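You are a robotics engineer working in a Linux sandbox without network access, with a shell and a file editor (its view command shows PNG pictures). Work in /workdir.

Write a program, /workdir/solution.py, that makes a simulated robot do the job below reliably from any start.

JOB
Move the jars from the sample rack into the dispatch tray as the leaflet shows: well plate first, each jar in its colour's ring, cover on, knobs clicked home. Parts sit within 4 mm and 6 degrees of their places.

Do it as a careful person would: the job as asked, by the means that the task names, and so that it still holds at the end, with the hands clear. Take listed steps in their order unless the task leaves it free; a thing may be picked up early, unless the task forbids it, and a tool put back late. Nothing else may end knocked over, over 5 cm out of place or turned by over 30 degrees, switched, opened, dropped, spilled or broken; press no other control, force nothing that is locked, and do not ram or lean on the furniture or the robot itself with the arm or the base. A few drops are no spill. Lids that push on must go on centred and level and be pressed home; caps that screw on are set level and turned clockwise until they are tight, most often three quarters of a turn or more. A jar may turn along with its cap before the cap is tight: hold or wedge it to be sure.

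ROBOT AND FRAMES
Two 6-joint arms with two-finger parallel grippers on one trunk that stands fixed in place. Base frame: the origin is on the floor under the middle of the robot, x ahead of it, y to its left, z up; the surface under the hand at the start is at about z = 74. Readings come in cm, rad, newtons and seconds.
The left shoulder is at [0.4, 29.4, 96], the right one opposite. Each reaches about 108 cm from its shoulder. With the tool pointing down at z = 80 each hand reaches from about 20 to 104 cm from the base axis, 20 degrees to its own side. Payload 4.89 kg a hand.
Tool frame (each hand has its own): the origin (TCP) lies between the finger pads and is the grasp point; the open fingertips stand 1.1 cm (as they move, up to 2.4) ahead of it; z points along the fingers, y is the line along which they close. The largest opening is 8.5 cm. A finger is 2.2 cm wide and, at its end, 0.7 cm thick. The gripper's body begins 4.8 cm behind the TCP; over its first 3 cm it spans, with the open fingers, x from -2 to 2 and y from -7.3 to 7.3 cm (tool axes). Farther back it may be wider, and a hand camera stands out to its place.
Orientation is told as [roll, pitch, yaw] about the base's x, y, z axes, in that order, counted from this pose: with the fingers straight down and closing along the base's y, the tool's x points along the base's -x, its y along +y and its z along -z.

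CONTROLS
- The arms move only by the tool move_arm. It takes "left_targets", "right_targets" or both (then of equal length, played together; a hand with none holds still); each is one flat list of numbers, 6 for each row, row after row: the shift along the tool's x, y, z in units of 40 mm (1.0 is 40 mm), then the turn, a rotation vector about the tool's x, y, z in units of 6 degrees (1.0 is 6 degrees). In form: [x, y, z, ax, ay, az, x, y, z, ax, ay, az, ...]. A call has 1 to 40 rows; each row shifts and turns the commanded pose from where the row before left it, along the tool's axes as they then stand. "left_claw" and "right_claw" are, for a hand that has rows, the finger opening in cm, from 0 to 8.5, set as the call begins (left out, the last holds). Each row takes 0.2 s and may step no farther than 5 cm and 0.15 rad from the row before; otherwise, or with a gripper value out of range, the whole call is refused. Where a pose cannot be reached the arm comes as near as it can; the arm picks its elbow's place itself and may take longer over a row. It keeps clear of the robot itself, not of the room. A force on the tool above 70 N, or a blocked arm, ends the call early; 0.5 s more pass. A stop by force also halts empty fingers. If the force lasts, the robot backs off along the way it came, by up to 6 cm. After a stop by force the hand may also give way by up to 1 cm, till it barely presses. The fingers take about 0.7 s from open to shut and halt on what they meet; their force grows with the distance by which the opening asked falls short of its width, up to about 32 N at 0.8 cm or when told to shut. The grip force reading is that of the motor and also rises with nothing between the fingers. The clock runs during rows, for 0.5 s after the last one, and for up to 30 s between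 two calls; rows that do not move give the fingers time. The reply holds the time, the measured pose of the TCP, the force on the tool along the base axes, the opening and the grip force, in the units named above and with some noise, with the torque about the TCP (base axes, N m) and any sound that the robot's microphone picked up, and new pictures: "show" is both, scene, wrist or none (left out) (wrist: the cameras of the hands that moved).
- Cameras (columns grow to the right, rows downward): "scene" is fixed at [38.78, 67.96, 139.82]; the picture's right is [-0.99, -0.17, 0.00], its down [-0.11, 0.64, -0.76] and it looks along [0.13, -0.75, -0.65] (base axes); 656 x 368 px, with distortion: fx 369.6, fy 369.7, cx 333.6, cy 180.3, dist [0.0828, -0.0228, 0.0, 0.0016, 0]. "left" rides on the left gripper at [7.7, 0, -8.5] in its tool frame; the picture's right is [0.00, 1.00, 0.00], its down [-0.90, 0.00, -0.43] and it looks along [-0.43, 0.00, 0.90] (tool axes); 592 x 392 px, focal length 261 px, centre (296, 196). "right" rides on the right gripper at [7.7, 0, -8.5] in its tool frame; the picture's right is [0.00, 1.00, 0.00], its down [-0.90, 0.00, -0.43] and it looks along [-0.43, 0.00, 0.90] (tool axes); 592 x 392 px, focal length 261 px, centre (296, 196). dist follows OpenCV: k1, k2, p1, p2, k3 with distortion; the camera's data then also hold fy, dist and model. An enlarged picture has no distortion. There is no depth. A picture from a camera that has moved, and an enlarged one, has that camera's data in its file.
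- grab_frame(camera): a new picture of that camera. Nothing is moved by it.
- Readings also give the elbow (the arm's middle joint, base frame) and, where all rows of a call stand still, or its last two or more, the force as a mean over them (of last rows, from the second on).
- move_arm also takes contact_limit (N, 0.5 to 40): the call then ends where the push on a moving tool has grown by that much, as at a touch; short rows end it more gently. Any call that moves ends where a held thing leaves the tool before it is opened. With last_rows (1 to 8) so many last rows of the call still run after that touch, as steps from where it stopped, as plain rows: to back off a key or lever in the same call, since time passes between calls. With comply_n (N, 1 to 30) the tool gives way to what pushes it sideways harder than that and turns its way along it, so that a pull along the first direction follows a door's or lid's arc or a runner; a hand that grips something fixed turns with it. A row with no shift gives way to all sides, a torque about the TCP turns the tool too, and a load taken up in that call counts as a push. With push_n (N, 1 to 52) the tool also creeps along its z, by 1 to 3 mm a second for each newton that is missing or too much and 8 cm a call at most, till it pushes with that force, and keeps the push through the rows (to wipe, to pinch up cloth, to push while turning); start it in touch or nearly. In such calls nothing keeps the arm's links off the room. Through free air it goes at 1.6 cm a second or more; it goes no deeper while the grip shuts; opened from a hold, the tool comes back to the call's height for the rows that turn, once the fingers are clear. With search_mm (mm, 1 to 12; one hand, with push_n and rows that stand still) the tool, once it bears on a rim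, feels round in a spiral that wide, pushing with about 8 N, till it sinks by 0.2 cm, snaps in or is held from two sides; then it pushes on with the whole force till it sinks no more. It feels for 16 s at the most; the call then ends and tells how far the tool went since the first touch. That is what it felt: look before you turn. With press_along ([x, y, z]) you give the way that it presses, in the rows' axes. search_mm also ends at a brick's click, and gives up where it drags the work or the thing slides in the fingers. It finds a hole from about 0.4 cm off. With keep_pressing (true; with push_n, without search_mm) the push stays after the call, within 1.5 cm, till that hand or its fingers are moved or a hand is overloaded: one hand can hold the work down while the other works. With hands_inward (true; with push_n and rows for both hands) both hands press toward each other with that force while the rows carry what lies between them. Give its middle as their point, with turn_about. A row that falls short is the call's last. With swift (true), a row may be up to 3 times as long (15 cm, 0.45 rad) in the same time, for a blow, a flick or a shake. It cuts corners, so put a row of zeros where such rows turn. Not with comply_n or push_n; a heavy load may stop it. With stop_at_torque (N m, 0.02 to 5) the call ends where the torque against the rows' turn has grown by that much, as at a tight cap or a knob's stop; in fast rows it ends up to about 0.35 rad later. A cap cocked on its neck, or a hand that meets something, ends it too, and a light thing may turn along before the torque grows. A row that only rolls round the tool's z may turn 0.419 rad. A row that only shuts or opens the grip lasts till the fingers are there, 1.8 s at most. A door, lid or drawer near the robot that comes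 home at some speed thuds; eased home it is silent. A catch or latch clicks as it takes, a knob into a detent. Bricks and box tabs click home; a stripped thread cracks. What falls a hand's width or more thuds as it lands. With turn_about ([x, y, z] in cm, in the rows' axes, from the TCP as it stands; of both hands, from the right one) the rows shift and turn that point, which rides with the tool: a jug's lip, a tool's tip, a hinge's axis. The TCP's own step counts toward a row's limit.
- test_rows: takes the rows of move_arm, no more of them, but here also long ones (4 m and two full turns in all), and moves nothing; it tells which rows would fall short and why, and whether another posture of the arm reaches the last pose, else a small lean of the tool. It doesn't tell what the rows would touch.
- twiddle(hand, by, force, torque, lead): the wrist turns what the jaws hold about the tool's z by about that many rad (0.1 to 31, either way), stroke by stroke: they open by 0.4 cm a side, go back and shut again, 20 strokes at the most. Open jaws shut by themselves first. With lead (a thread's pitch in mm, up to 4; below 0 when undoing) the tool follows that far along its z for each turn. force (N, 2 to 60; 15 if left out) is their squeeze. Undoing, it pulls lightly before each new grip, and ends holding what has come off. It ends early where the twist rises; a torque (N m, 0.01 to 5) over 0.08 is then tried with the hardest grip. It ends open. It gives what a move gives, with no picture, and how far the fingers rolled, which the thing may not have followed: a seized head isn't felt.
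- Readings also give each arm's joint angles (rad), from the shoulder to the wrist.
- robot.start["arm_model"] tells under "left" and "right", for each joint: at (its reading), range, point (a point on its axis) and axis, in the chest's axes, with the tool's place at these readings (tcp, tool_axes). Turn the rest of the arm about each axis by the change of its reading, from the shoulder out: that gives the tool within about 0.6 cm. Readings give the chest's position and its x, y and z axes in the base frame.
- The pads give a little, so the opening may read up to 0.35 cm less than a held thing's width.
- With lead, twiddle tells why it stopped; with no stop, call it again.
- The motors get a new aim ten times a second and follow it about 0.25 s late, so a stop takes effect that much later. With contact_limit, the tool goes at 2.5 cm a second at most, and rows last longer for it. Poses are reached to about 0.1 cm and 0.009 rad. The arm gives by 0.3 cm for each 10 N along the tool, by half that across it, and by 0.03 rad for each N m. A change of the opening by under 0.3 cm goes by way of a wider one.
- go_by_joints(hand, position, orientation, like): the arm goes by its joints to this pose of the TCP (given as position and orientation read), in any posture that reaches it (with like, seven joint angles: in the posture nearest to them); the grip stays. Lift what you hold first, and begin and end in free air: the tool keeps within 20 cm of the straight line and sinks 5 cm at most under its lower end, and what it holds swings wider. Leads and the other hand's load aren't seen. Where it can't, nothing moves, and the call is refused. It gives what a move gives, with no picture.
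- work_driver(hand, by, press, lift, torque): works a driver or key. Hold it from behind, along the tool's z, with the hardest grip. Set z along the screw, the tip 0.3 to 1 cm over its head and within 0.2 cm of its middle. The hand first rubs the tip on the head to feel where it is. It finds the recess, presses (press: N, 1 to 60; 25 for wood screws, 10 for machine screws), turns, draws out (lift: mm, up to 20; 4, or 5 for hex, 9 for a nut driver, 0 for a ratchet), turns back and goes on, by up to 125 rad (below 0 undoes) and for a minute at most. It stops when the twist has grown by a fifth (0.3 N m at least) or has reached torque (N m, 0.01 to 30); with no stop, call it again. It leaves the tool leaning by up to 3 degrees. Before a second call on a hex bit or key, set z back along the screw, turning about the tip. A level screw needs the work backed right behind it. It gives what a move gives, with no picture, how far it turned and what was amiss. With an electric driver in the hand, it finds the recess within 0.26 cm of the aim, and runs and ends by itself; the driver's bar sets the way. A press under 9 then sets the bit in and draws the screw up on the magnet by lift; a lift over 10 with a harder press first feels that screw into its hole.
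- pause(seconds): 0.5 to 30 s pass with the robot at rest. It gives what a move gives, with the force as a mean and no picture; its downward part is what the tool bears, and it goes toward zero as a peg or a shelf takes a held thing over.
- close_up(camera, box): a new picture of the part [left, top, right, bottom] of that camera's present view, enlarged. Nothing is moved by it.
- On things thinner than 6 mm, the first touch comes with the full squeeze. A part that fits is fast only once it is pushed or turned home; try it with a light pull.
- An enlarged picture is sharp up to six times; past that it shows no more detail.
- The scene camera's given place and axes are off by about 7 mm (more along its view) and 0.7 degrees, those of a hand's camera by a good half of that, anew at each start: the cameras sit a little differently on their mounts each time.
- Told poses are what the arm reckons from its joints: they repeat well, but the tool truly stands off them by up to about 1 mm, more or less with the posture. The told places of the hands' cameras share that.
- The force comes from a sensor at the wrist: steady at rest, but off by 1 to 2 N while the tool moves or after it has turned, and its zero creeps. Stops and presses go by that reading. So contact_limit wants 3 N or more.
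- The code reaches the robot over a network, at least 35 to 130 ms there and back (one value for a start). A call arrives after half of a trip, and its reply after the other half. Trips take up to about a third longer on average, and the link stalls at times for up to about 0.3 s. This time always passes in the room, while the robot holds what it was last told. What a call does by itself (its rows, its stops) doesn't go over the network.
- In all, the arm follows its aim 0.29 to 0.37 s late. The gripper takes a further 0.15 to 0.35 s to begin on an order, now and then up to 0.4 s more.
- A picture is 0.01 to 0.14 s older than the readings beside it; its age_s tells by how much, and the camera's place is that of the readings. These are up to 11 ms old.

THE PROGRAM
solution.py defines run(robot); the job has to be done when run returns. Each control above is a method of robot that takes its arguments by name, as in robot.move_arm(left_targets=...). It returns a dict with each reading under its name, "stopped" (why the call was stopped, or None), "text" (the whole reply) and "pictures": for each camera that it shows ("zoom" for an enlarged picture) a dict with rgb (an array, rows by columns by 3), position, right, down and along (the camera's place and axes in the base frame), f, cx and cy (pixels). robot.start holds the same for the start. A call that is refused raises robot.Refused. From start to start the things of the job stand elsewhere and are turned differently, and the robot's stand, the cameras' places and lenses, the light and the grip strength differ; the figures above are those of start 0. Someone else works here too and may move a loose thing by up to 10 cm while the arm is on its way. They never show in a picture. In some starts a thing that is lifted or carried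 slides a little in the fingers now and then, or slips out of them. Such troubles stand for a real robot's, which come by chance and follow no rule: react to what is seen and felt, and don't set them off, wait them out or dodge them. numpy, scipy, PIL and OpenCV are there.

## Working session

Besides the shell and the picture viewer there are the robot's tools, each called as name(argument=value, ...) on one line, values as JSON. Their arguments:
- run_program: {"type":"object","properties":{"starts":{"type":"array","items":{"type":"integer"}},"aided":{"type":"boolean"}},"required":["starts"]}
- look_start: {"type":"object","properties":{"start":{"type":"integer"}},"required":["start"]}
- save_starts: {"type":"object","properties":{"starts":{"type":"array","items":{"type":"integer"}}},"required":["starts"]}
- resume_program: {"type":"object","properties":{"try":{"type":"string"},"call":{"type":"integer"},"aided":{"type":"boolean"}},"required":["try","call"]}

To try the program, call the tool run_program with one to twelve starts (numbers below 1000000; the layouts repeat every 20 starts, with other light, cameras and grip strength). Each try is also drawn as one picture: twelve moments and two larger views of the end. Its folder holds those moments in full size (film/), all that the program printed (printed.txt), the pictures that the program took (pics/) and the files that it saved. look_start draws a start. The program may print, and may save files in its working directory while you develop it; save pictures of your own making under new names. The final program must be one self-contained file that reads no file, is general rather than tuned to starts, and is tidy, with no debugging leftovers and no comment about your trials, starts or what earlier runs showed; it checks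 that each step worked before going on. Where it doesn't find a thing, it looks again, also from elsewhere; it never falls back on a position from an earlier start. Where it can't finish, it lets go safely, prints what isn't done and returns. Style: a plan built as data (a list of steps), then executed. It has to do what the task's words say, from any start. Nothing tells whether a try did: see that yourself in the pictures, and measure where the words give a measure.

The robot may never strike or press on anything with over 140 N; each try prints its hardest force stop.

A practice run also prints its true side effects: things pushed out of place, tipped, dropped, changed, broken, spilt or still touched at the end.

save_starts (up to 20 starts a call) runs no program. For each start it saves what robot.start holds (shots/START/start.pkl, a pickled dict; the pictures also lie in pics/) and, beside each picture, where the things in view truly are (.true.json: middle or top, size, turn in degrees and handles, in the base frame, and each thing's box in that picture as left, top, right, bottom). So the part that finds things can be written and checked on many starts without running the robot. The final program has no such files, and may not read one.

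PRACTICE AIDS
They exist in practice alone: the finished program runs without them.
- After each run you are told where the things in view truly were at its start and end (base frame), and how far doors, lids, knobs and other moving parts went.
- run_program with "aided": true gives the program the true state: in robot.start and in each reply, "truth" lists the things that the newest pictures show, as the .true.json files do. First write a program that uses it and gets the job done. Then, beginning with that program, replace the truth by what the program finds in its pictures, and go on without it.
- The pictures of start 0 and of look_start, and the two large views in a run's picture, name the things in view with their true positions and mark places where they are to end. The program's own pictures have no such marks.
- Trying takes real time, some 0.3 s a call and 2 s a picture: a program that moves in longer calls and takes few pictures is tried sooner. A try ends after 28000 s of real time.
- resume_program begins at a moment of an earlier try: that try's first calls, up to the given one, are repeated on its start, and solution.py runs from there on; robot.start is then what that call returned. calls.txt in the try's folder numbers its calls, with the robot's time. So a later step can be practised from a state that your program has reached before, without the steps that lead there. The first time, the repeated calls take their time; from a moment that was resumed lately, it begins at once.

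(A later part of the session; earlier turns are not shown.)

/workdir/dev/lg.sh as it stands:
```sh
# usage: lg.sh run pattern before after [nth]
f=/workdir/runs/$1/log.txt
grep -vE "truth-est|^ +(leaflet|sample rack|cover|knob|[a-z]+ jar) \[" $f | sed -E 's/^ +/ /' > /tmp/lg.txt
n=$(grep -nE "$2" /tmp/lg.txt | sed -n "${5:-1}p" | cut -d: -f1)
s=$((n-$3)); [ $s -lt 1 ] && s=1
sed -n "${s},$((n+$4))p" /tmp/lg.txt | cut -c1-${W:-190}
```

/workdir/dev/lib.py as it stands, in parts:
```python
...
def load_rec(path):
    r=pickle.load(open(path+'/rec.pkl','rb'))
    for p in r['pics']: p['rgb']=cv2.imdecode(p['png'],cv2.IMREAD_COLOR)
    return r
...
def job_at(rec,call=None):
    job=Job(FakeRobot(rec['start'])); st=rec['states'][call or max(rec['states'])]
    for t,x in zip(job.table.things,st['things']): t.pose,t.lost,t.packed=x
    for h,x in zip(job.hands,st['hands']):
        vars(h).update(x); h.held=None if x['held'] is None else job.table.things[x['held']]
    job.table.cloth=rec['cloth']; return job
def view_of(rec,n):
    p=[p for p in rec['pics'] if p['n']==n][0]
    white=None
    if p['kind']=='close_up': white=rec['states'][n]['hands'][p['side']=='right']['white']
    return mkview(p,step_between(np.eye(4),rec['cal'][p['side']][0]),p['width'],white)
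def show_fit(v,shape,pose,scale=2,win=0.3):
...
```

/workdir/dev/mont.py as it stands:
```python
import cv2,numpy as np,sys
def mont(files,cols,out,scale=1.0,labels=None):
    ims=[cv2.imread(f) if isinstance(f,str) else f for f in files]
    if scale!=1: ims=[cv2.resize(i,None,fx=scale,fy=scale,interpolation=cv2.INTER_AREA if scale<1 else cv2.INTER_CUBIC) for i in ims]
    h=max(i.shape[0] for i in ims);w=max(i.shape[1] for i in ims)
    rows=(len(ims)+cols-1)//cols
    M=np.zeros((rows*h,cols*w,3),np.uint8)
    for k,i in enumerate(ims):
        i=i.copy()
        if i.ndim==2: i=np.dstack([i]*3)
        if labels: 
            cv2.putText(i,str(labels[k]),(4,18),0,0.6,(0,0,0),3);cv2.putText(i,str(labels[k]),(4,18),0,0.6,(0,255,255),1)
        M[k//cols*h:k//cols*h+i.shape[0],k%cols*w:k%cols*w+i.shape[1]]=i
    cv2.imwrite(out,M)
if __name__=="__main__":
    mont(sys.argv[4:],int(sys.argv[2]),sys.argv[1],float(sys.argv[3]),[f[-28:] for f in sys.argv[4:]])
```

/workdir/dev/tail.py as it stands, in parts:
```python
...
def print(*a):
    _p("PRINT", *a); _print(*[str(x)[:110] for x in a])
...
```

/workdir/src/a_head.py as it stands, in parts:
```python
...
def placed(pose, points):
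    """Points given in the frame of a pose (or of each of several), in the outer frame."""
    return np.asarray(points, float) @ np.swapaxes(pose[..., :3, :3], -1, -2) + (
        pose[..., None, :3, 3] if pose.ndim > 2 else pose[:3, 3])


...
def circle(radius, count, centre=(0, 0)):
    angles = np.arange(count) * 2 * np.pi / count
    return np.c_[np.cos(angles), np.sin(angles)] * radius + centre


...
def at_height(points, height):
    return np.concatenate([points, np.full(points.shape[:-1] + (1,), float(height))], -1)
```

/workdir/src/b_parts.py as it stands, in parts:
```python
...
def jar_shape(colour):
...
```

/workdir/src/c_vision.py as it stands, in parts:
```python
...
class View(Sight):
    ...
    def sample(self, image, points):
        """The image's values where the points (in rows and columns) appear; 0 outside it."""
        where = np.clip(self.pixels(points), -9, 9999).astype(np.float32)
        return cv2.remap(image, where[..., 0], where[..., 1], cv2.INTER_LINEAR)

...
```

View /workdir/view/a.png

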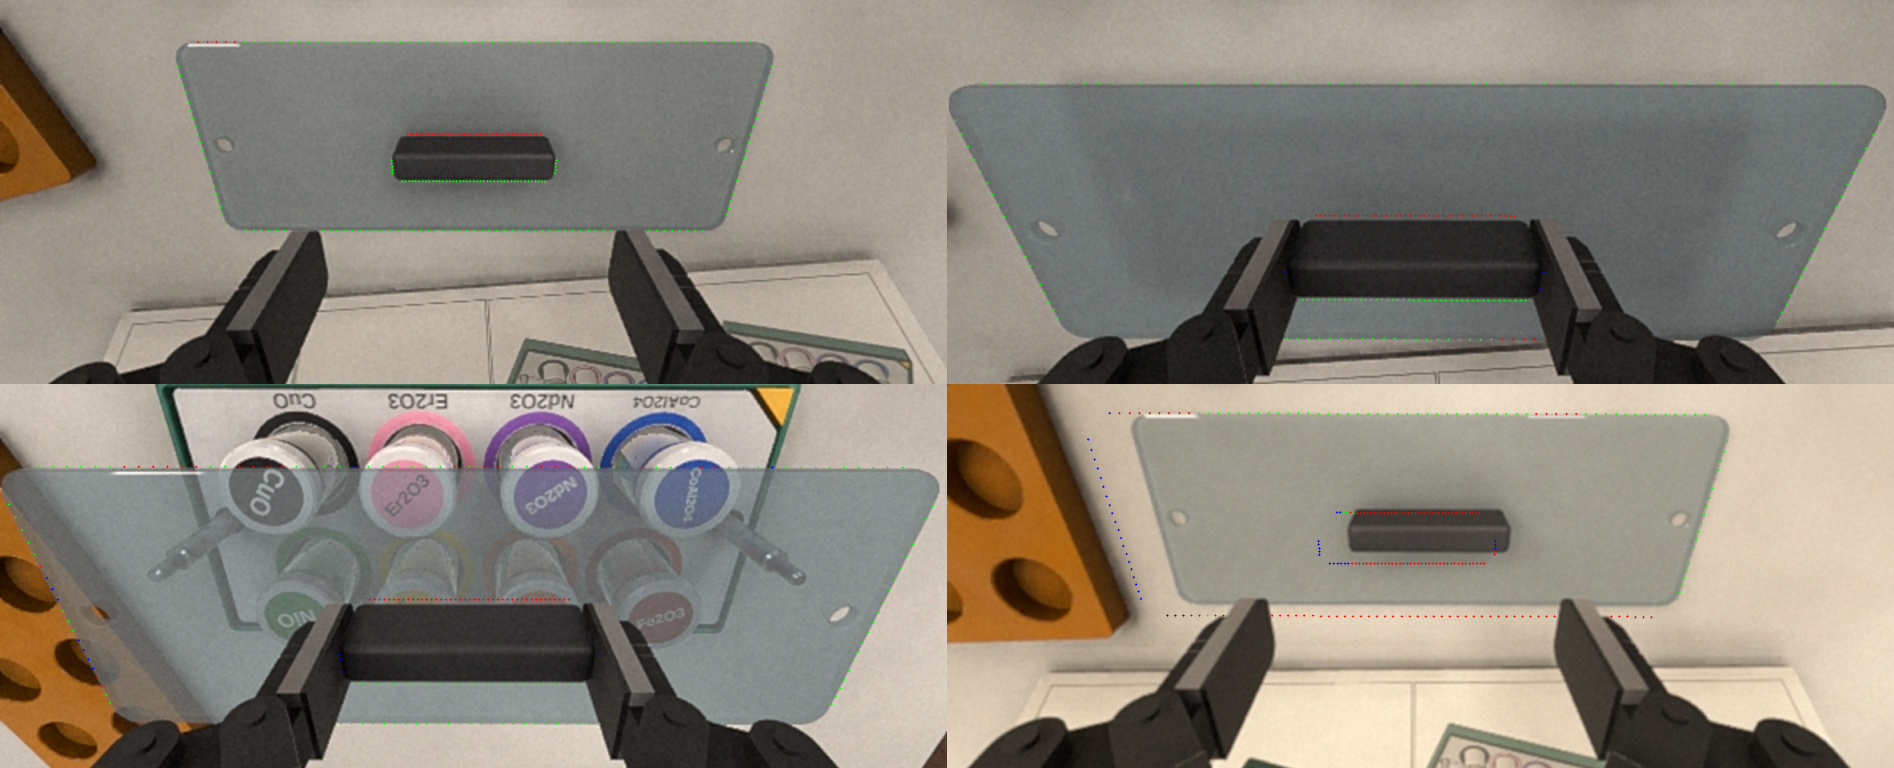

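```bash
cd /workdir && bash dev/lg.sh 012_start10 "push_n" 24 0; echo; bash dev/lg.sh 012_start10 "cover is not seen" 16 16
```

```text
 #172 t344.1 right 17  [52.42, 14.74, 88.16] [-0.005, -0.003, 2.349] F [-0.3, 0.5, -0.4] w 3.52 28.4  
 TRUE pink powder jar [52.4, 14.7, 85.8] yaw -122.0 tilt 0 in tool [0.02 0.05 2.36]
 TRUE purple powder jar [52.2, 19.9, 77.3] yaw 99.0 tilt 0 in tool 
 fit view#173 Fit([54.94 17.55 0.70 | r0.0 p0.0 y-85.4] sup 0.99 shown 0.56 doubt 0.014) moved [ 0.025 -0.     0.    -0.     0.    -0.   ]
 > check_grip (right)
 bestfit view#174 Fit([52.41 14.69 9.14 | r0.2 p-0.2 y14.7] sup 1.00 shown 1.00 doubt 0.192) moved [-0.047 -0.036  0.032  0.001  0.001  0.   ]
 hold [0.038 0.011 5.042] [-0.003 -0.    -1.   ] width 3.52
 #175 t350.1 right 24  [52.4, 14.74, 88.19] [0.0, -0.004, 0.869] F [2.4, -0.7, -0.3] w 3.52 27.7  
 fit view#176 Fit([54.95 17.60 0.70 | r0.0 p0.0 y-85.3] sup 0.99 shown 0.45 doubt 0.017) moved [-0.045  0.019  0.    -0.    -0.     0.001]
 > check_grip (right)
 bestfit view#177 Fit([52.95 14.80 9.47 | r7.1 p-0.5 y-70.2] sup 0.75 shown 1.00 doubt 0.289) moved [ 0.128  0.565  0.318  0.124 -0.009 -0.   ]
 hold [-0.381 -0.386  4.727] [ 0.098  0.071 -0.993] width 3.52
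 #178 t356.3 right 25  [52.47, 14.78, 87.84] [0.07, 0.096, -0.696] F [6.2, -2.0, -1.6] w 3.52 27.9  
 TRUE pink powder jar [52.4, 15.1, 85.5] yaw 64.0 tilt 7 in tool [0.03 0.04 2.36]
 fit view#179 Fit([54.95 17.61 0.70 | r0.0 p0.0 y-85.3] sup 0.97 shown 0.49 doubt 0.016) moved [-0.011  0.003 -0.     0.     0.     0.001]
 > check_grip (right)
 bestfit view#180 Fit([52.64 14.58 9.13 | r2.9 p1.8 y-160.0] sup 0.75 shown 1.00 doubt 0.283) moved [-0.174  0.281  0.048  0.049  0.032 -0.   ]
 hold [-0.693 -0.364  4.642] [ 0.157  0.069 -0.985] width 3.52
 < line_up  -> [52.54 14.80 5.41 | r4.0 p9.0 y-40.1]
 #181 t359.1 right 8  [52.46, 14.8, 81.38] [0.068, 0.157, -0.703] F [5.9, -1.3, -1.4] w 3.52 28.7  
 TRUE pink powder jar [52.2, 15.2, 79.1] yaw 63.0 tilt 10 in tool [ 0.09 -0.02  2.33]
 TRUE teal t-shirt [61.9, -28.6, 78.6] yaw None tilt None in tool [-35.26 -26.76  -4.6 ]
 #182 t360.4 right 7 {'contact_limit': 6} [52.51, 14.77, 80.91] [0.066, 0.155, -0.703] F [-0.1, -0.8, 0.8] w 3.52 27.8 STOP stopped in row 4 (right hand): the force on the tool changed by as
 TRUE pink powder jar [52.3, 15.2, 78.6] yaw 63.0 tilt 10 in tool [0.08 0.04 2.36]
 #183 t372.7 right 3 {'push_n': 8, 'search_mm': 4} [52.87, 14.58, 79.73] [0.053, 0.161, -0.698] F [-0.7, -0.8, 0.8] w 3.52 28.0 STOP stopped in row 3 (right hand): it sank and bears again, o

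 TRUE teal t-shirt [61.9, -28.6, 78.6] yaw None tilt None in tool [  8.19 -43.49   0.97]
 < approach  -> [70.96 14.71 2.35 | r0.0 p-0.0 y-1.6]
 #212 t420.5 left 8 {'contact_limit': 5} [70.98, 14.72, 76.36] [-0.004, 0.005, -0.019] F [0.1, -0.1, -0.2] w 8.53 0.0  
 #213 t422.2 left 2 {'left_claw': 5.8} [70.97, 14.71, 76.37] [0.002, -0.002, -0.028] F [0.2, -0.3, -0.3] w 7.0 29.2  
 #214 t423.9 left 5  [70.93, 14.71, 78.88] [0.003, -0.002, -0.028] F [0.3, -0.2, -1.8] w 7.0 28.7  
 TRUE jar cover [70.9, 14.7, 77.8] yaw -91.0 tilt 0 in tool [ 0.03 -0.01  1.08]
 > check_grip (left)
 bestfit view#215 Fit([70.95 14.16 2.82 | r-10.5 p0.4 y88.4] sup 0.78 shown 0.84 doubt 0.051) moved [-0.559 -0.047  0.307 -0.184  0.008 -0.   ]
 hold [-0.082 -0.467  2.041] [ 0.182  0.011 -0.983] width 7.0
 < fetch  -> left
 > line_up (left)
 #216 t427.9 left 13  [55.16, 18.04, 85.3] [0.01, 0.183, 0.072] F [0.1, -0.1, -1.6] w 7.0 29.0  
 TRUE jar cover [55.0, 18.0, 84.3] yaw -86.0 tilt 11 in tool [-0.02 -0.04  1.01]
 fit view#217 Fit([54.88 17.60 0.00 | r0.0 p0.0 y-86.0] sup 0.87 shown 0.76 doubt 0.021) moved [ 0.051 -0.038 -0.     0.    -0.     0.001]
 > check_grip (left)
 bestfit view#218 Fit([54.67 17.92 8.96 | r9.9 p-0.7 y94.1] sup 0.70 shown 0.84 doubt 0.055) moved [ 0.366  0.202 -0.316  0.173 -0.014  0.002]
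 ! check_grip the cover is not seen in the fingers
 ! line_up the cover is not seen in the fingers
! insert the cover is not seen in the fingers
PRINT While trying to put the cover on: the cover is not seen in the fingers.
> set_down (left)
 #219 t432.1 left 13  [71.24, 15.15, 79.01] [0.012, 0.185, -0.025] F [0.3, -0.1, -1.8] w 7.0 29.3  
 TRUE jar cover [71.0, 15.1, 78.0] yaw -91.0 tilt 11 in tool [ 0.05 -0.07  1.04]
 #220 t434.0 left 9 {'contact_limit': 4} [71.26, 15.13, 77.34] [0.012, 0.187, -0.025] F [0.1, 0.1, -1.8] w 7.0 29.0 STOP stopped in row 6 (left hand): the force on the tool changed by as muc
 TRUE jar cover [71.1, 15.1, 76.3] yaw -91.0 tilt 10 in tool [-0.04 -0.05  1.05]
 > let_go (left)
 #221 t435.5 left 2 {'left_claw': 8.5} [71.26, 15.14, 77.34] [0.012, 0.185, -0.025] F [0.2, 0.4, -0.5] w 8.53 0.0  
 TRUE jar cover [70.9, 15.2, 75.3] yaw -91.0 tilt 0 in tool [-0.02  0.03  2.07]
 #222 t437.6 left 7  [71.22, 15.15, 82.35] [0.012, 0.185, -0.025] F [0.1, -0.1, -0.7] w 8.53 0.2  
> locate_tray (left)
 > look_at (left,dispatch tray)
 #223 t440.2 left 9  [56.61, 17.73, 91.57] [0.0, -0.002, -0.021] F [0.2, 0.2, -0.2] w 8.53 0.0  
 < look_at  -> view#224
```

```bash
cd /workdir && cat > dev/d7.py <<'EOF'
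from lib import *
imgs=[]
r=load_rec('runs/012_start10')
hold=job_at(r,174).right.hold
for n in (174,177,180):
    v=view_of(r,n); sh=jar_shape('pink')
    img,off,st,shn=show_fit(v,sh,v.tool@hold,1,0.2); imgs.append(img); print(v.white,st.round(2))
    print(v.sample(v.rgb,placed(v.tool@hold,at_height(circle(1.2,6),5.2))[None]),v.sample(v.rgb,placed(v.tool@hold,at_height(circle(1.5,6),5.2))[None]))
mont(imgs,3,'view/a.png',1)
EOF
python3 dev/d7.py | tail -14
```

```text
  [0.722 0.716 0.737]]]
[218.4  208.65 196.95] [0.91 0.86 0.73 0.69 0.76 0.56 0.77 0.78 0.87 0.7  0.7  1.66 0.91 0.93 0.93 0.87 0.75 1.25 2.52 1.74 1.77 1.61 1.47 1.1  0.56 0.59 0.49 0.43 0.52 0.44 0.48
 0.62 1.02 1.   1.01 0.96 0.73 0.8  0.83 0.82 0.76 0.71 0.74 0.82 0.94 1.04 0.99 1.06]
[[[0.703 0.429 0.528]
  [0.667 0.399 0.491]
  [0.618 0.37  0.457]
  [0.477 0.284 0.348]
  [0.649 0.388 0.481]
  [0.763 0.468 0.572]]] [[[0.652 0.639 0.652]
  [0.612 0.598 0.613]
  [0.603 0.585 0.601]
  [0.428 0.419 0.426]
  [0.614 0.601 0.61 ]
  [0.708 0.706 0.725]]]
```

View /workdir/view/a.png

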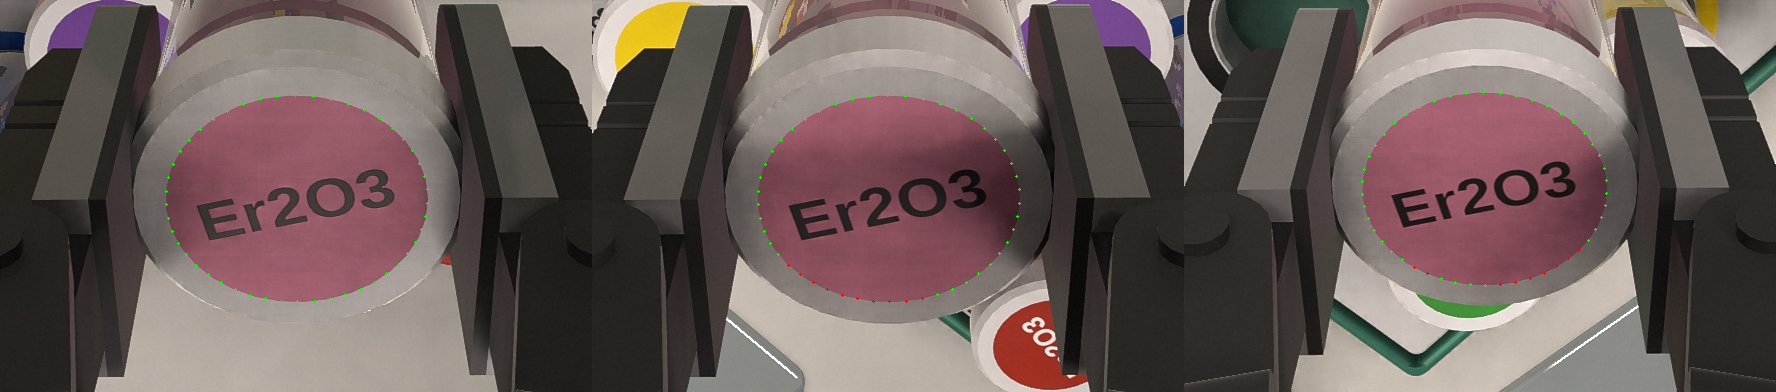

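```bash
cd /workdir && ls && wc -l src/* && cat src/a_head.py src/b_parts.py
```

```text
__pycache__
dev
pics
runs
shots
solution.py
src
start0
view
  113 src/a_head.py
  173 src/b_parts.py
  258 src/c_vision.py
  185 src/d_hand.py
  131 src/e_table.py
  203 src/f_job.py
  266 src/g_job.py
   41 src/h_plan.py
 1370 total
"""Pack the powder jars into the dispatch tray as its leaflet shows.

PLAN, at the end of this file, lists the steps; run() executes them. Lengths are in cm and
angles in rad. Poses are 4 x 4 matrices in the base frame, with z counted from the table top.
"""
from dataclasses import dataclass
from functools import cached_property
from itertools import product
from typing import Callable, NamedTuple

import cv2
import numpy as np
from scipy.ndimage import gaussian_filter1d
from scipy.optimize import least_squares
from scipy.spatial import Delaunay, cKDTree
from scipy.spatial.transform import Rotation


class Trouble(Exception):
    """A step did not go as it should."""


# ---------------------------------------------------------------- geometry

inverse = np.linalg.inv
UP = np.array([0.0, 0.0, 1.0])


def length(vectors):
    return np.linalg.norm(vectors, axis=-1)


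def unit(vectors):
    return vectors / np.maximum(length(vectors), 1e-9)[..., None]


def wrapped(angle):
    return (angle + np.pi) % (2 * np.pi) - np.pi


def ramp(value, zero, one):
    return np.clip((value - zero) / (one - zero), 0, 1)


def frame(position=(0, 0, 0), yaw=0.0, pitch=0.0, roll=0.0):
    pose = np.eye(4)
    pose[:3, :3] = Rotation.from_euler("xyz", [roll, pitch, yaw]).as_matrix()
    pose[:3, 3] = position
    return pose


def motion(step):
    """The pose reached by a shift and a rotation vector."""
    pose = np.eye(4)
    pose[:3, :3] = Rotation.from_rotvec(step[3:6]).as_matrix()
    pose[:3, 3] = step[:3]
    return pose


def step_between(start, end):
    """Shift and rotation vector from one pose to another, in the axes of the first."""
    change = inverse(start) @ end
    return np.r_[change[:3, 3], Rotation.from_matrix(change[:3, :3]).as_rotvec()]


def close(pose, other, distance, angle):
    step = step_between(pose, other)
    return length(step[:3]) < distance and length(step[3:]) < angle


def raised(pose, height):
    pose = pose.copy()
    pose[..., 2, 3] += height
    return pose


def placed(pose, points):
    """Points given in the frame of a pose (or of each of several), in the outer frame."""
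    return np.asarray(points, float) @ np.swapaxes(pose[..., :3, :3], -1, -2) + (
        pose[..., None, :3, 3] if pose.ndim > 2 else pose[:3, 3])


def heading(pose):
    return np.arctan2(pose[1, 0], pose[0, 0])


def apart(pose, other):
    return length(pose[:2, 3] - other[:2, 3])


def level(pose, height=0.0):
    return frame((*pose[:2, 3], height), heading(pose))


def lean(pose):
    return np.arccos(np.clip(pose[2, 2], -1, 1))


def circle(radius, count, centre=(0, 0)):
    angles = np.arange(count) * 2 * np.pi / count
    return np.c_[np.cos(angles), np.sin(angles)] * radius + centre


def lattice(*spans, pitch):
    """Points that fill the box with these (low, high) spans."""
    axes = [np.linspace(low, high, int(np.ceil((high - low) / pitch)) + 1) for low, high in spans]
    return np.stack(np.meshgrid(*axes), -1).reshape(-1, len(spans))


def at_height(points, height):
    return np.concatenate([points, np.full(points.shape[:-1] + (1,), float(height))], -1)


# ---------------------------------------------------------------- the parts
# Each part's frame lies in the middle of its foot, with x along its length.

WELLS = {"red": (-7.8, 2.7), "orange": (-2.6, 2.7), "yellow": (2.6, 2.7), "green": (7.8, 2.7),
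         "blue": (-7.8, -2.7), "purple": (-2.6, -2.7), "pink": (2.6, -2.7), "black": (7.8, -2.7)}
INKS = {"red": (0.85, 0.25, 0.2), "orange": (1.1, 0.6, 0.15), "yellow": (1.1, 1.0, 0.2),
        "green": (0.3, 0.7, 0.3), "blue": (0.2, 0.4, 0.85), "purple": (0.6, 0.35, 0.8),
        "pink": (1.1, 0.75, 0.85), "black": (0.15, 0.15, 0.15)}
POST_X = 11.9
TRAY_FLOOR, TRAY_RIM, POST_SHOULDER, POST_TOP = 0.7, 2.2, 5.9, 7.2
PLATE_TOP, JAR_TOP, KNOB_TOP, COVER_SHEET, COVER_TOP = 1.4, 5.2, 1.8, 0.3, 2.6
LEAFLET_SLOPE = np.radians(62)


class Patch(NamedTuple):
    """Points at one height of a part that show a certain colour ('not ...': any other)."""
    colour: str
    height: float
    points: np.ndarray


class Outline(NamedTuple):
    """Points on a part's visible edges."""
    points: np.ndarray
    outward: np.ndarray
    contrast: np.ndarray  # colour inside the edge less colour outside it
    rounding: np.ndarray  # radius of the edge; the point is that radius's centre
    wall: np.ndarray      # height of a wall of the same colour under the edge


class Solid(NamedTuple):
    """A box, or with a radius an upright cylinder, about the origin of its pose."""
    pose: np.ndarray
    half: tuple
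    radius: float = 0.0

    def distance(self, points):
        over = np.abs((points - self.pose[:3, 3]) @ self.pose[:3, :3]) - self.half
        side = length(np.maximum(over[..., :2], 0)) + np.minimum(over[..., :2].max(-1), 0)
        over = np.stack([side - self.radius, over[..., 2]], -1)
        return length(np.maximum(over, 0)) + np.minimum(over.max(-1), 0)

    def points(self):
        core = lattice(*[(-half, half) for half in self.half], pitch=1.3)
        if self.radius:
            core = (core[:, None] + at_height(circle(self.radius, 10), 0)).reshape(-1, 3)
        return placed(self.pose, core)


def block(size_x, size_y, top):
    return Solid(frame((0, 0, top / 2)), (size_x / 2, size_y / 2, top / 2))


def column(radius, top, x=0.0):
    return Solid(frame((x, 0, top / 2)), (0, 0, top / 2), radius)


def edge(points, outward, height, contrast, rounding=0.0, wall=0.0):
    count = len(points)
    return Outline(at_height(points - rounding * outward, height - rounding), at_height(outward, 0),
                   np.tile(contrast, (count, 1)), np.full(count, rounding), np.full(count, wall))


def round_edge(radius, height, contrast, centre=(0, 0), **form):
    return edge(circle(radius, 48, centre), circle(1, 48), height, contrast, **form)


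def rectangle(size_x, size_y, corner, pitch):
    """Points along a rectangle's sides, short of its corners, and their outward normals."""
    points, outward = [], []
    for sign in (-1, 1):
        x, y = sign * size_x / 2, sign * size_y / 2
        for side, normal in (
                (lattice((corner - abs(x), abs(x) - corner), (y, y), pitch=pitch), (0, sign)),
                (lattice((x, x), (corner - abs(y), abs(y) - corner), pitch=pitch), (sign, 0))):
            points.append(side)
            outward.append(np.tile(normal, (len(side), 1)))
    return np.concatenate(points), np.concatenate(outward).astype(float)


def border(size_x, size_y):
    return rectangle(size_x, size_y, 0.2, 0.5)[0]


def joined(*outlines):
    return Outline(*map(np.concatenate, zip(*outlines)))


def printed(colour, left, right, up):
    """A line of the leaflet's print, so far up its sloping board."""
    back = up * np.cos(LEAFLET_SLOPE)
    return Patch(colour, up * np.sin(LEAFLET_SLOPE), lattice((left, right), (back, back), pitch=0.5))


class Grip(NamedTuple):
    width: float
    opening: float  # of the fingers on their way to and from the part
    height: float   # of the point on the part's axis that lies between the pads
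    depth: float    # to which the fingertips reach past that point
    yaws: tuple = tuple(np.radians(range(0, 360, 5)))
    tilts: tuple = tuple(np.radians([0, -10, 10, -20, 20, -30, 30, -38, 38]))


class Shape(NamedTuple):
    patches: list
    solids: list
    outline: Outline = None
    grip: Grip = None
    period: float = 0.0  # the turn after which it looks the same again; 0 if it is round
    certainty: float = 0.72  # that a picture must give for it to count as seen


TRAY = Shape(
    [Patch("tray", TRAY_RIM, border(26.3, 12.5)),
     Patch("not tray", TRAY_RIM, border(29.0, 15.2)),
     Patch("key", TRAY_RIM, circle(0.25, 4, (-12.5, -5.6)))],
    [block(26.8, 13.0, TRAY_RIM), column(0.5, POST_TOP, -POST_X), column(0.5, POST_TOP, POST_X)],
    edge(*rectangle(26.8, 13.0, 0.7, 0.35), TRAY_RIM, (-0.6, 0.15, 0.0), rounding=0.15, wall=1.9),
    period=2 * np.pi)

# The plate is wider than the hand: it is held by the web between two diagonal wells.
PLATE = Shape(
    [Patch(colour, PLATE_TOP, circle(2.15, 20, well)) for colour, well in WELLS.items()],
    [block(25.8, 12.0, PLATE_TOP)],
    joined(*[round_edge(2.4, PLATE_TOP, np.subtract(INKS[colour], 1), well)
             for colour, well in WELLS.items()]),
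    Grip(4.7, 6.5, PLATE_TOP, 1.15, np.radians([43.9, 136.1, 223.9, 316.1]), (0,)),
    period=2 * np.pi, certainty=0.35)

COVER = Shape(
    [Patch("handle", COVER_TOP, border(6.2, 0.6)),
     Patch("smoke", COVER_SHEET, border(24.4, 8.2)),
     Patch("not smoke", COVER_SHEET, border(27.2, 11.0))],
    [block(25.8, 9.6, COVER_SHEET), block(7.0, 1.4, COVER_TOP)],
    joined(edge(*rectangle(25.8, 9.6, 1.0, 0.4), COVER_SHEET, (-0.3, -0.25, -0.25), wall=0.3),
           edge(*rectangle(7.0, 1.4, 0.4, 0.15), COVER_TOP, (-0.35, -0.4, -0.4),
                rounding=0.25, wall=1.9)),
    Grip(7.0, 8.5, COVER_TOP, 1.9, np.radians([90, 270]), (0,)),
    period=np.pi)

KNOB = Shape(
    [Patch("knob", KNOB_TOP, circle(0.8, 16)),
     Patch("knob", KNOB_TOP, circle(0.3, 8)),
     Patch("not knob", KNOB_TOP, circle(1.45, 24))],
    [column(1.1, KNOB_TOP)],
    round_edge(1.1, KNOB_TOP, (0.25, -0.45, -0.2), rounding=0.25, wall=0.5),
    Grip(2.2, 3.6, 1.3, 1.0))

RACK = Shape(
    [Patch("rack", 1.5, border(21.3, 10.3)),
     Patch("rack", 1.5, lattice((-10, 10), (0, 0), pitch=1)),
     Patch("not rack", 1.5, border(24.3, 13.3))],
    [block(22.5, 11.5, 1.6)], period=np.pi)

LEAFLET = Shape(
    [printed("ink", 11.3, 19.7, 4.8), printed("ink", 11.3, 19.7, 8.5),
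     printed("ink", 1.3, 9.2, 6.8), printed("icon", -2.0, -1.0, 12.8),
     printed("table", -19, 0, 2.0), printed("table", 1, 19, 2.5), printed("table", 1, 19, 10.8),
     printed("table", 0.6, 9, 12.8), printed("table", -8.5, -4.5, 12.8),
     printed("table", -9, 9, 15.4)],
    [Solid(frame(roll=LEAFLET_SLOPE) @ frame((0, 14.9, -8)), (21.1, 15.1, 8))], period=2 * np.pi)


def jar_shape(colour):
    return Shape(
        [Patch(colour, JAR_TOP, circle(1.1, 24)),
         Patch("not " + colour, JAR_TOP, circle(1.62, 24)),
         Patch("white", JAR_TOP, circle(1.6, 24))],
        [column(1.8, JAR_TOP)],
        round_edge(1.35, JAR_TOP, np.subtract(INKS[colour], 1.1)),
        Grip(3.6, 5.0, 4.6, 1.8))
```

```bash
cd /workdir && cat src/c_vision.py
```

```text
# ---------------------------------------------------------------- seeing

# Lowest and highest hue in degrees, and the saturation and brightness that count in full.
HUES = {"red": (-12, 13, 0.45, 0.4), "orange": (15, 40, 0.5, 0.5), "yellow": (42, 75, 0.4, 0.5),
        "green": (90, 140, 0.35, 0.35), "blue": (208, 243, 0.4, 0.35),
        "purple": (247, 293, 0.3, 0.35), "pink": (297, 354, 0.16, 0.6),
        "knob": (-12, 14, 0.5, 0.55), "key": (28, 75, 0.45, 0.4), "rack": (26, 42, 0.55, 0.2),
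        "icon": (-12, 11, 0.45, 0.3), "tray": (138, 176, 0.25, 0.15), "cloth": (178, 206, 0.28, 0.08)}
GAMMA = 2.2


def white_of(rgb):
    """The colour in which a picture shows the table."""
    pixels = rgb[::3, ::3].reshape(-1, 3)
    pixels = pixels[np.ptp(pixels, axis=1) <= 0.3 * pixels.max(1)]
    pixels = pixels[np.argsort(pixels.sum(1))]
    level = pixels[int(0.78 * len(pixels))].mean()
    unclipped = pixels[pixels.max(1) < 252]
    tint = np.median(unclipped[int(0.7 * len(unclipped)):], axis=0)
    return tint * level / tint.mean()


def camera_pose(picture):
    pose = np.eye(4)
    axes = np.column_stack([picture["right"], picture["down"], picture["along"]])
    pose[:3, :3] = Rotation.from_matrix(axes).as_matrix()
    pose[:3, 3] = picture["position"]
    return pose


class Lens(NamedTuple):
    focal: float
    centre: np.ndarray
    size: np.ndarray

    @classmethod
    def of(cls, picture):
        return cls(picture["f"], np.array([picture["cx"], picture["cy"]]) - 0.5,
                   np.array(picture["rgb"].shape[1::-1]))

    def rays(self, pixels):
        return unit(at_height((pixels - self.centre) / self.focal, 1))


class Sight:
    """What a hand's camera can see from one pose."""

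    def __init__(self, lens, camera, tool, fingers):
        self.lens, self.camera, self.tool, self.fingers = lens, camera, tool, fingers
        self.eye = camera[:3, 3]

    def pixels(self, points):
        local = (points - self.eye) @ self.camera[:3, :3]
        return self.lens.centre + self.lens.focal * local[..., :2] / np.maximum(local[..., 2:], 1e-3)

    def pixel_size(self, points):
        return np.median(length(points - self.eye)) / self.lens.focal

    def shows(self, points, solids=()):
        """Which points are in the picture and hidden neither by a finger nor by a solid."""
        where = self.pixels(points)
        shown = ((where > 3) & (where < self.lens.size - 4)).all(1)
        away, rays = length(self.eye - points), unit(self.eye - points)
        balls = placed(self.tool, self.fingers[:, :3]) - points[:, None]
        along = np.clip(np.einsum("pbk,pk->pb", balls, rays), 0, away[:, None])
        shown &= (length(balls - along[..., None] * rays[:, None]) > self.fingers[:, 3] + 0.1).all(1)
        travelled = np.full(len(points), 0.3)
        for _ in range(20 if solids else 0):
            reached = points + rays * np.minimum(travelled, away)[:, None]
            room = np.min([solid.distance(reached) for solid in solids], axis=0)
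            shown &= room > 0.1
            travelled += np.maximum(room, 0.6)
        return shown


class View(Sight):
    """A picture, white balanced, together with where it was taken from."""

    def __init__(self, picture, camera, tool, fingers, white=None):
        super().__init__(Lens.of(picture), camera, tool, fingers)
        rgb = picture["rgb"].astype(np.float32)
        self.picture = picture
        self.white = white_of(rgb) if white is None else white
        self.rgb = rgb / self.white.astype(np.float32)
        self._likeness = {}

    def sample(self, image, points):
        """The image's values where the points (in rows and columns) appear; 0 outside it."""
        where = np.clip(self.pixels(points), -9, 9999).astype(np.float32)
        return cv2.remap(image, where[..., 0], where[..., 1], cv2.INTER_LINEAR)

    @cached_property
    def unobstructed(self):
        """An image that is 0 where the fingers are and 1 elsewhere."""
        ticks = [np.arange(1.5, size, 4) for size in self.lens.size]
        rays = self.lens.rays(np.dstack(np.meshgrid(*ticks)))
        balls = placed(inverse(self.camera) @ self.tool, self.fingers[:, :3])
        grazing = np.sqrt(np.maximum(length(balls) ** 2 - self.fingers[:, 3] ** 2, 0))
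        free = (rays @ balls.T < grazing).all(-1).astype(np.float32)
        return cv2.resize(free, tuple(self.lens.size), interpolation=cv2.INTER_LINEAR)

    @cached_property
    def _hsv(self):
        return cv2.split(cv2.cvtColor(cv2.GaussianBlur(self.rgb, (0, 0), 0.5), cv2.COLOR_RGB2HSV))

    def likeness(self, colour):
        """An image of how well each pixel has the named colour, from 0 to 1."""
        if colour not in self._likeness:
            self._likeness[colour] = self._rate(colour).astype(np.float32)
        return self._likeness[colour]

    def _rate(self, colour):
        hue, saturation, value = self._hsv
        if colour.startswith("not "):
            return 1 - self.likeness(colour[4:])
        if colour in HUES:
            low, high, rich, bright = HUES[colour]
            off = np.abs((hue - (low + high) / 2 + 180) % 360 - 180) - (high - low) / 2
            return (ramp(off, 2, -2) * ramp(saturation, rich / 2, rich)
                    * ramp(value, 0.6 * bright, bright))
        if colour == "smoke":
            red, green, blue = cv2.split(cv2.GaussianBlur(self.rgb, (0, 0), 1.2))
            coolness = 1 - 2 * red / np.maximum(green + blue, 0.1)
            return ramp(coolness, 0.025, 0.06) * ramp(saturation, 0.3, 0.2) * ramp(value, 0.3, 0.4)
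        return {"white": ramp(saturation, 0.4, 0.2) * ramp(value, 0.55, 0.8),
                "table": ramp(saturation, 0.14, 0.08) * ramp(value, 0.55, 0.7),
                "black": ramp(value, 0.55, 0.35) * ramp(saturation * value, 0.13, 0.08),
                "handle": ramp(value, 0.55, 0.42) * ramp(saturation * value, 0.1, 0.06),
                "ink": ramp(value * (1 - saturation), 0.8, 0.55)}[colour]


def colour_match(view, shape, pose, solids=()):
    """How well the part's colours show where this pose puts them, from 0 to 1."""
    shares = []
    for patch in shape.patches:
        points = placed(pose, at_height(patch.points, patch.height))
        shown = view.shows(points, solids)
        if shown.mean() > 0.25:
            shares.append(view.sample(view.likeness(patch.colour), points[None, shown]).mean())
    return np.exp(np.log(np.maximum(shares, 0.02)).mean()) if shares else 0.0


def scan(view, shape, centre, span, pitch, yaws, base):
    """Rate the part's colours on a grid of places; gives the grid, best ratings and their yaws."""
    margin = int(max(length(patch.points).max() for patch in shape.patches) / pitch) + 2
    ticks = np.arange(-int(span / pitch) - margin, int(span / pitch) + margin + 1) * pitch
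    grid = np.dstack(np.meshgrid(centre[0] + ticks, centre[1] + ticks))
    layers = {}
    for colour, height in {patch[:2] for patch in shape.patches}:
        evidence = (view.likeness(colour) - 0.4) * view.unobstructed
        layer = view.sample(evidence, at_height(grid, base + height)) + 0.4
        layers[colour, height] = cv2.dilate(layer, np.ones((3, 3))) if pitch > 0.3 else layer
    inner = len(ticks) - 2 * margin
    ratings = np.zeros((len(yaws), inner, inner), np.float32)
    for rating, yaw in zip(ratings, yaws):
        turn = frame(yaw=yaw)[:2, :2]
        for colour, height, points in shape.patches:
            cells = np.rint(points @ turn.T / pitch).astype(int) + margin
            total = sum(layers[colour, height][y:y + inner, x:x + inner] for x, y in cells)
            rating += np.log(np.maximum(total / len(cells), 0.02)) / len(shape.patches)
        rating[:] = cv2.GaussianBlur(np.exp(rating), (3, 3), 0.6)
    return grid[margin:-margin, margin:-margin], ratings.max(0), np.asarray(yaws)[ratings.argmax(0)]


def search(view, shape, count=1, base=0.0):
    """The most likely poses of the part in a picture, going by its colours."""
    span = min(1.1 * view.eye[2], 45)
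    centre = view.eye[:2] + 0.8 * span * view.camera[:2, 2]
    small = max(length(patch.points).max() for patch in shape.patches) < 5
    turn = 0.26 if small else 0.087
    yaws = np.arange(0, shape.period or turn, turn)
    grid, ratings, turns = scan(view, shape, centre, span, 0.2 if small else 0.5, yaws, base)
    poses = []
    for _ in range(count):
        best = np.unravel_index(ratings.argmax(), ratings.shape)
        if ratings[best] < 0.45:
            break
        near = turns[best] + (np.linspace(-turn, turn, 13) if shape.period else np.zeros(1))
        places, finer, angles = scan(view, shape, grid[best], 0.4 if small else 1.5, 0.1, near, base)
        top = finer > finer.max() - 0.01
        poses.append(frame((*places[top].mean(0), base), angles[top].mean()))
        ratings[length(grid - grid[best]) < 2.5] = 0
    return poses


class Fit(NamedTuple):
    pose: np.ndarray
    support: float  # share of the edge points in view at which an edge was found
    shown: float    # share of the edge points that are in view
    spread: np.ndarray  # covariance of the pose's shift and turn

    def doubt(self, point):
        """Standard deviation of where a point of the part lies, seen from above."""
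        lever = np.c_[np.eye(3), np.cross(np.eye(3), point).T][:2]
        return np.sqrt(np.trace(lever @ self.spread @ lever.T))


def silhouette(view, outline, pose):
    """The outline's points as the camera sees them, and the way across each edge."""
    points, outward = placed(pose, outline.points), outline.outward @ pose[:3, :3].T
    facing = np.einsum("pk,pk->p", view.eye - points, outward) > 0
    points = points - np.outer(facing * outline.wall, pose[:3, 2])
    across = unit(np.cross(points - view.eye, np.cross(pose[:3, 2], outward)))
    return points + across * outline.rounding[:, None], across


def edge_offsets(view, points, across, contrast, window):
    """How far across each point its edge lies, and how much of the expected contrast it has."""
    blur = max(0.9 * view.pixel_size(points), window / 6)
    ticks = np.arange(-window - 3 * blur, window + 3 * blur, blur / 2)
    lines = points[:, None] + ticks[:, None] * across[:, None]
    colours = view.sample(view.rgb, lines)
    light = colours ** GAMMA / np.maximum(colours.max((1, 2), keepdims=True), 0.5) ** (GAMMA - 1)
    profile = np.einsum("ptk,pk->pt", light, contrast / length(contrast)[:, None] ** 2)
    slope = -gaussian_filter1d(profile, 2.0, axis=1, order=1, mode="nearest")
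    where = view.pixels(lines)
    outside = ((where < 0) | (where > view.lens.size - 1)).any(-1)
    slope[gaussian_filter1d(outside.astype(float), 2.0, axis=1) > 0.001] = 0
    peak = (slope * (1 - 0.4 * (ticks / ticks[0]) ** 2))[:, 4:-4].argmax(1) + 4
    before, top, after = (slope[np.arange(len(peak)), peak + shift] for shift in (-1, 0, 1))
    between = np.clip((after - before) / np.maximum(2 * (2 * top - before - after), 1e-6), -1, 1)
    return ticks[peak] + between * blur / 2, 5 * top


def fit(view, shape, guess, freedom, window, solids=()):
    """Move the part from a guess till its outline lies on the picture's edges.

    freedom holds how far off the guess may be in each shift and turn, in the part's axes.
    """
    outline, pose = shape.outline, guess
    prior = np.diag(np.maximum(freedom, 1e-5) ** -2.0)
    shown = view.shows(silhouette(view, outline, pose)[0], solids)
    if shown.sum() < 8:
        return Fit(guess, 0.0, shown.mean(), inverse(prior))
    for narrowing in (1, 0.7, 0.4, 0.2, 0.1):
        points, across = (part[shown] for part in silhouette(view, outline, pose))
        tolerance = max(1.2 * view.pixel_size(points), 0.05)
        reach = max(window * narrowing, 2.2 * tolerance)
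        offsets, strength = edge_offsets(view, points, across, outline.contrast[shown], reach)
        axes = pose[:3, :3]
        slopes = np.c_[across @ axes, np.cross(points - pose[:3, 3], across) @ axes]
        drift, step = step_between(guess, pose), np.zeros(6)
        for cutoff in np.geomspace(2 * reach, max(reach / 3, 1.5 * tolerance), 6):
            misfit = np.minimum(np.abs(offsets - slopes @ step) / cutoff, 1)
            weights = ramp(strength, 0.05, 0.25) * (1 - misfit ** 2) ** 2 / tolerance ** 2
            normal = slopes.T @ (weights[:, None] * slopes) + prior
            step = np.linalg.solve(normal, slopes.T @ (weights * offsets) - prior @ drift)
        pose = pose @ motion(step)
    found = (np.abs(offsets - slopes @ step) < tolerance) & (strength > 0.12)
    return Fit(pose, found.mean(), shown.mean(), inverse(normal))


def best_fit(view, shape, guess, freedom, solids=()):
    """Like fit(), for a guess that may be close or some way off."""
    return max((fit(view, shape, guess, freedom, window, solids) for window in (0.2, 0.5, 1.0)),
               key=lambda result: round(result.support, 1))
```

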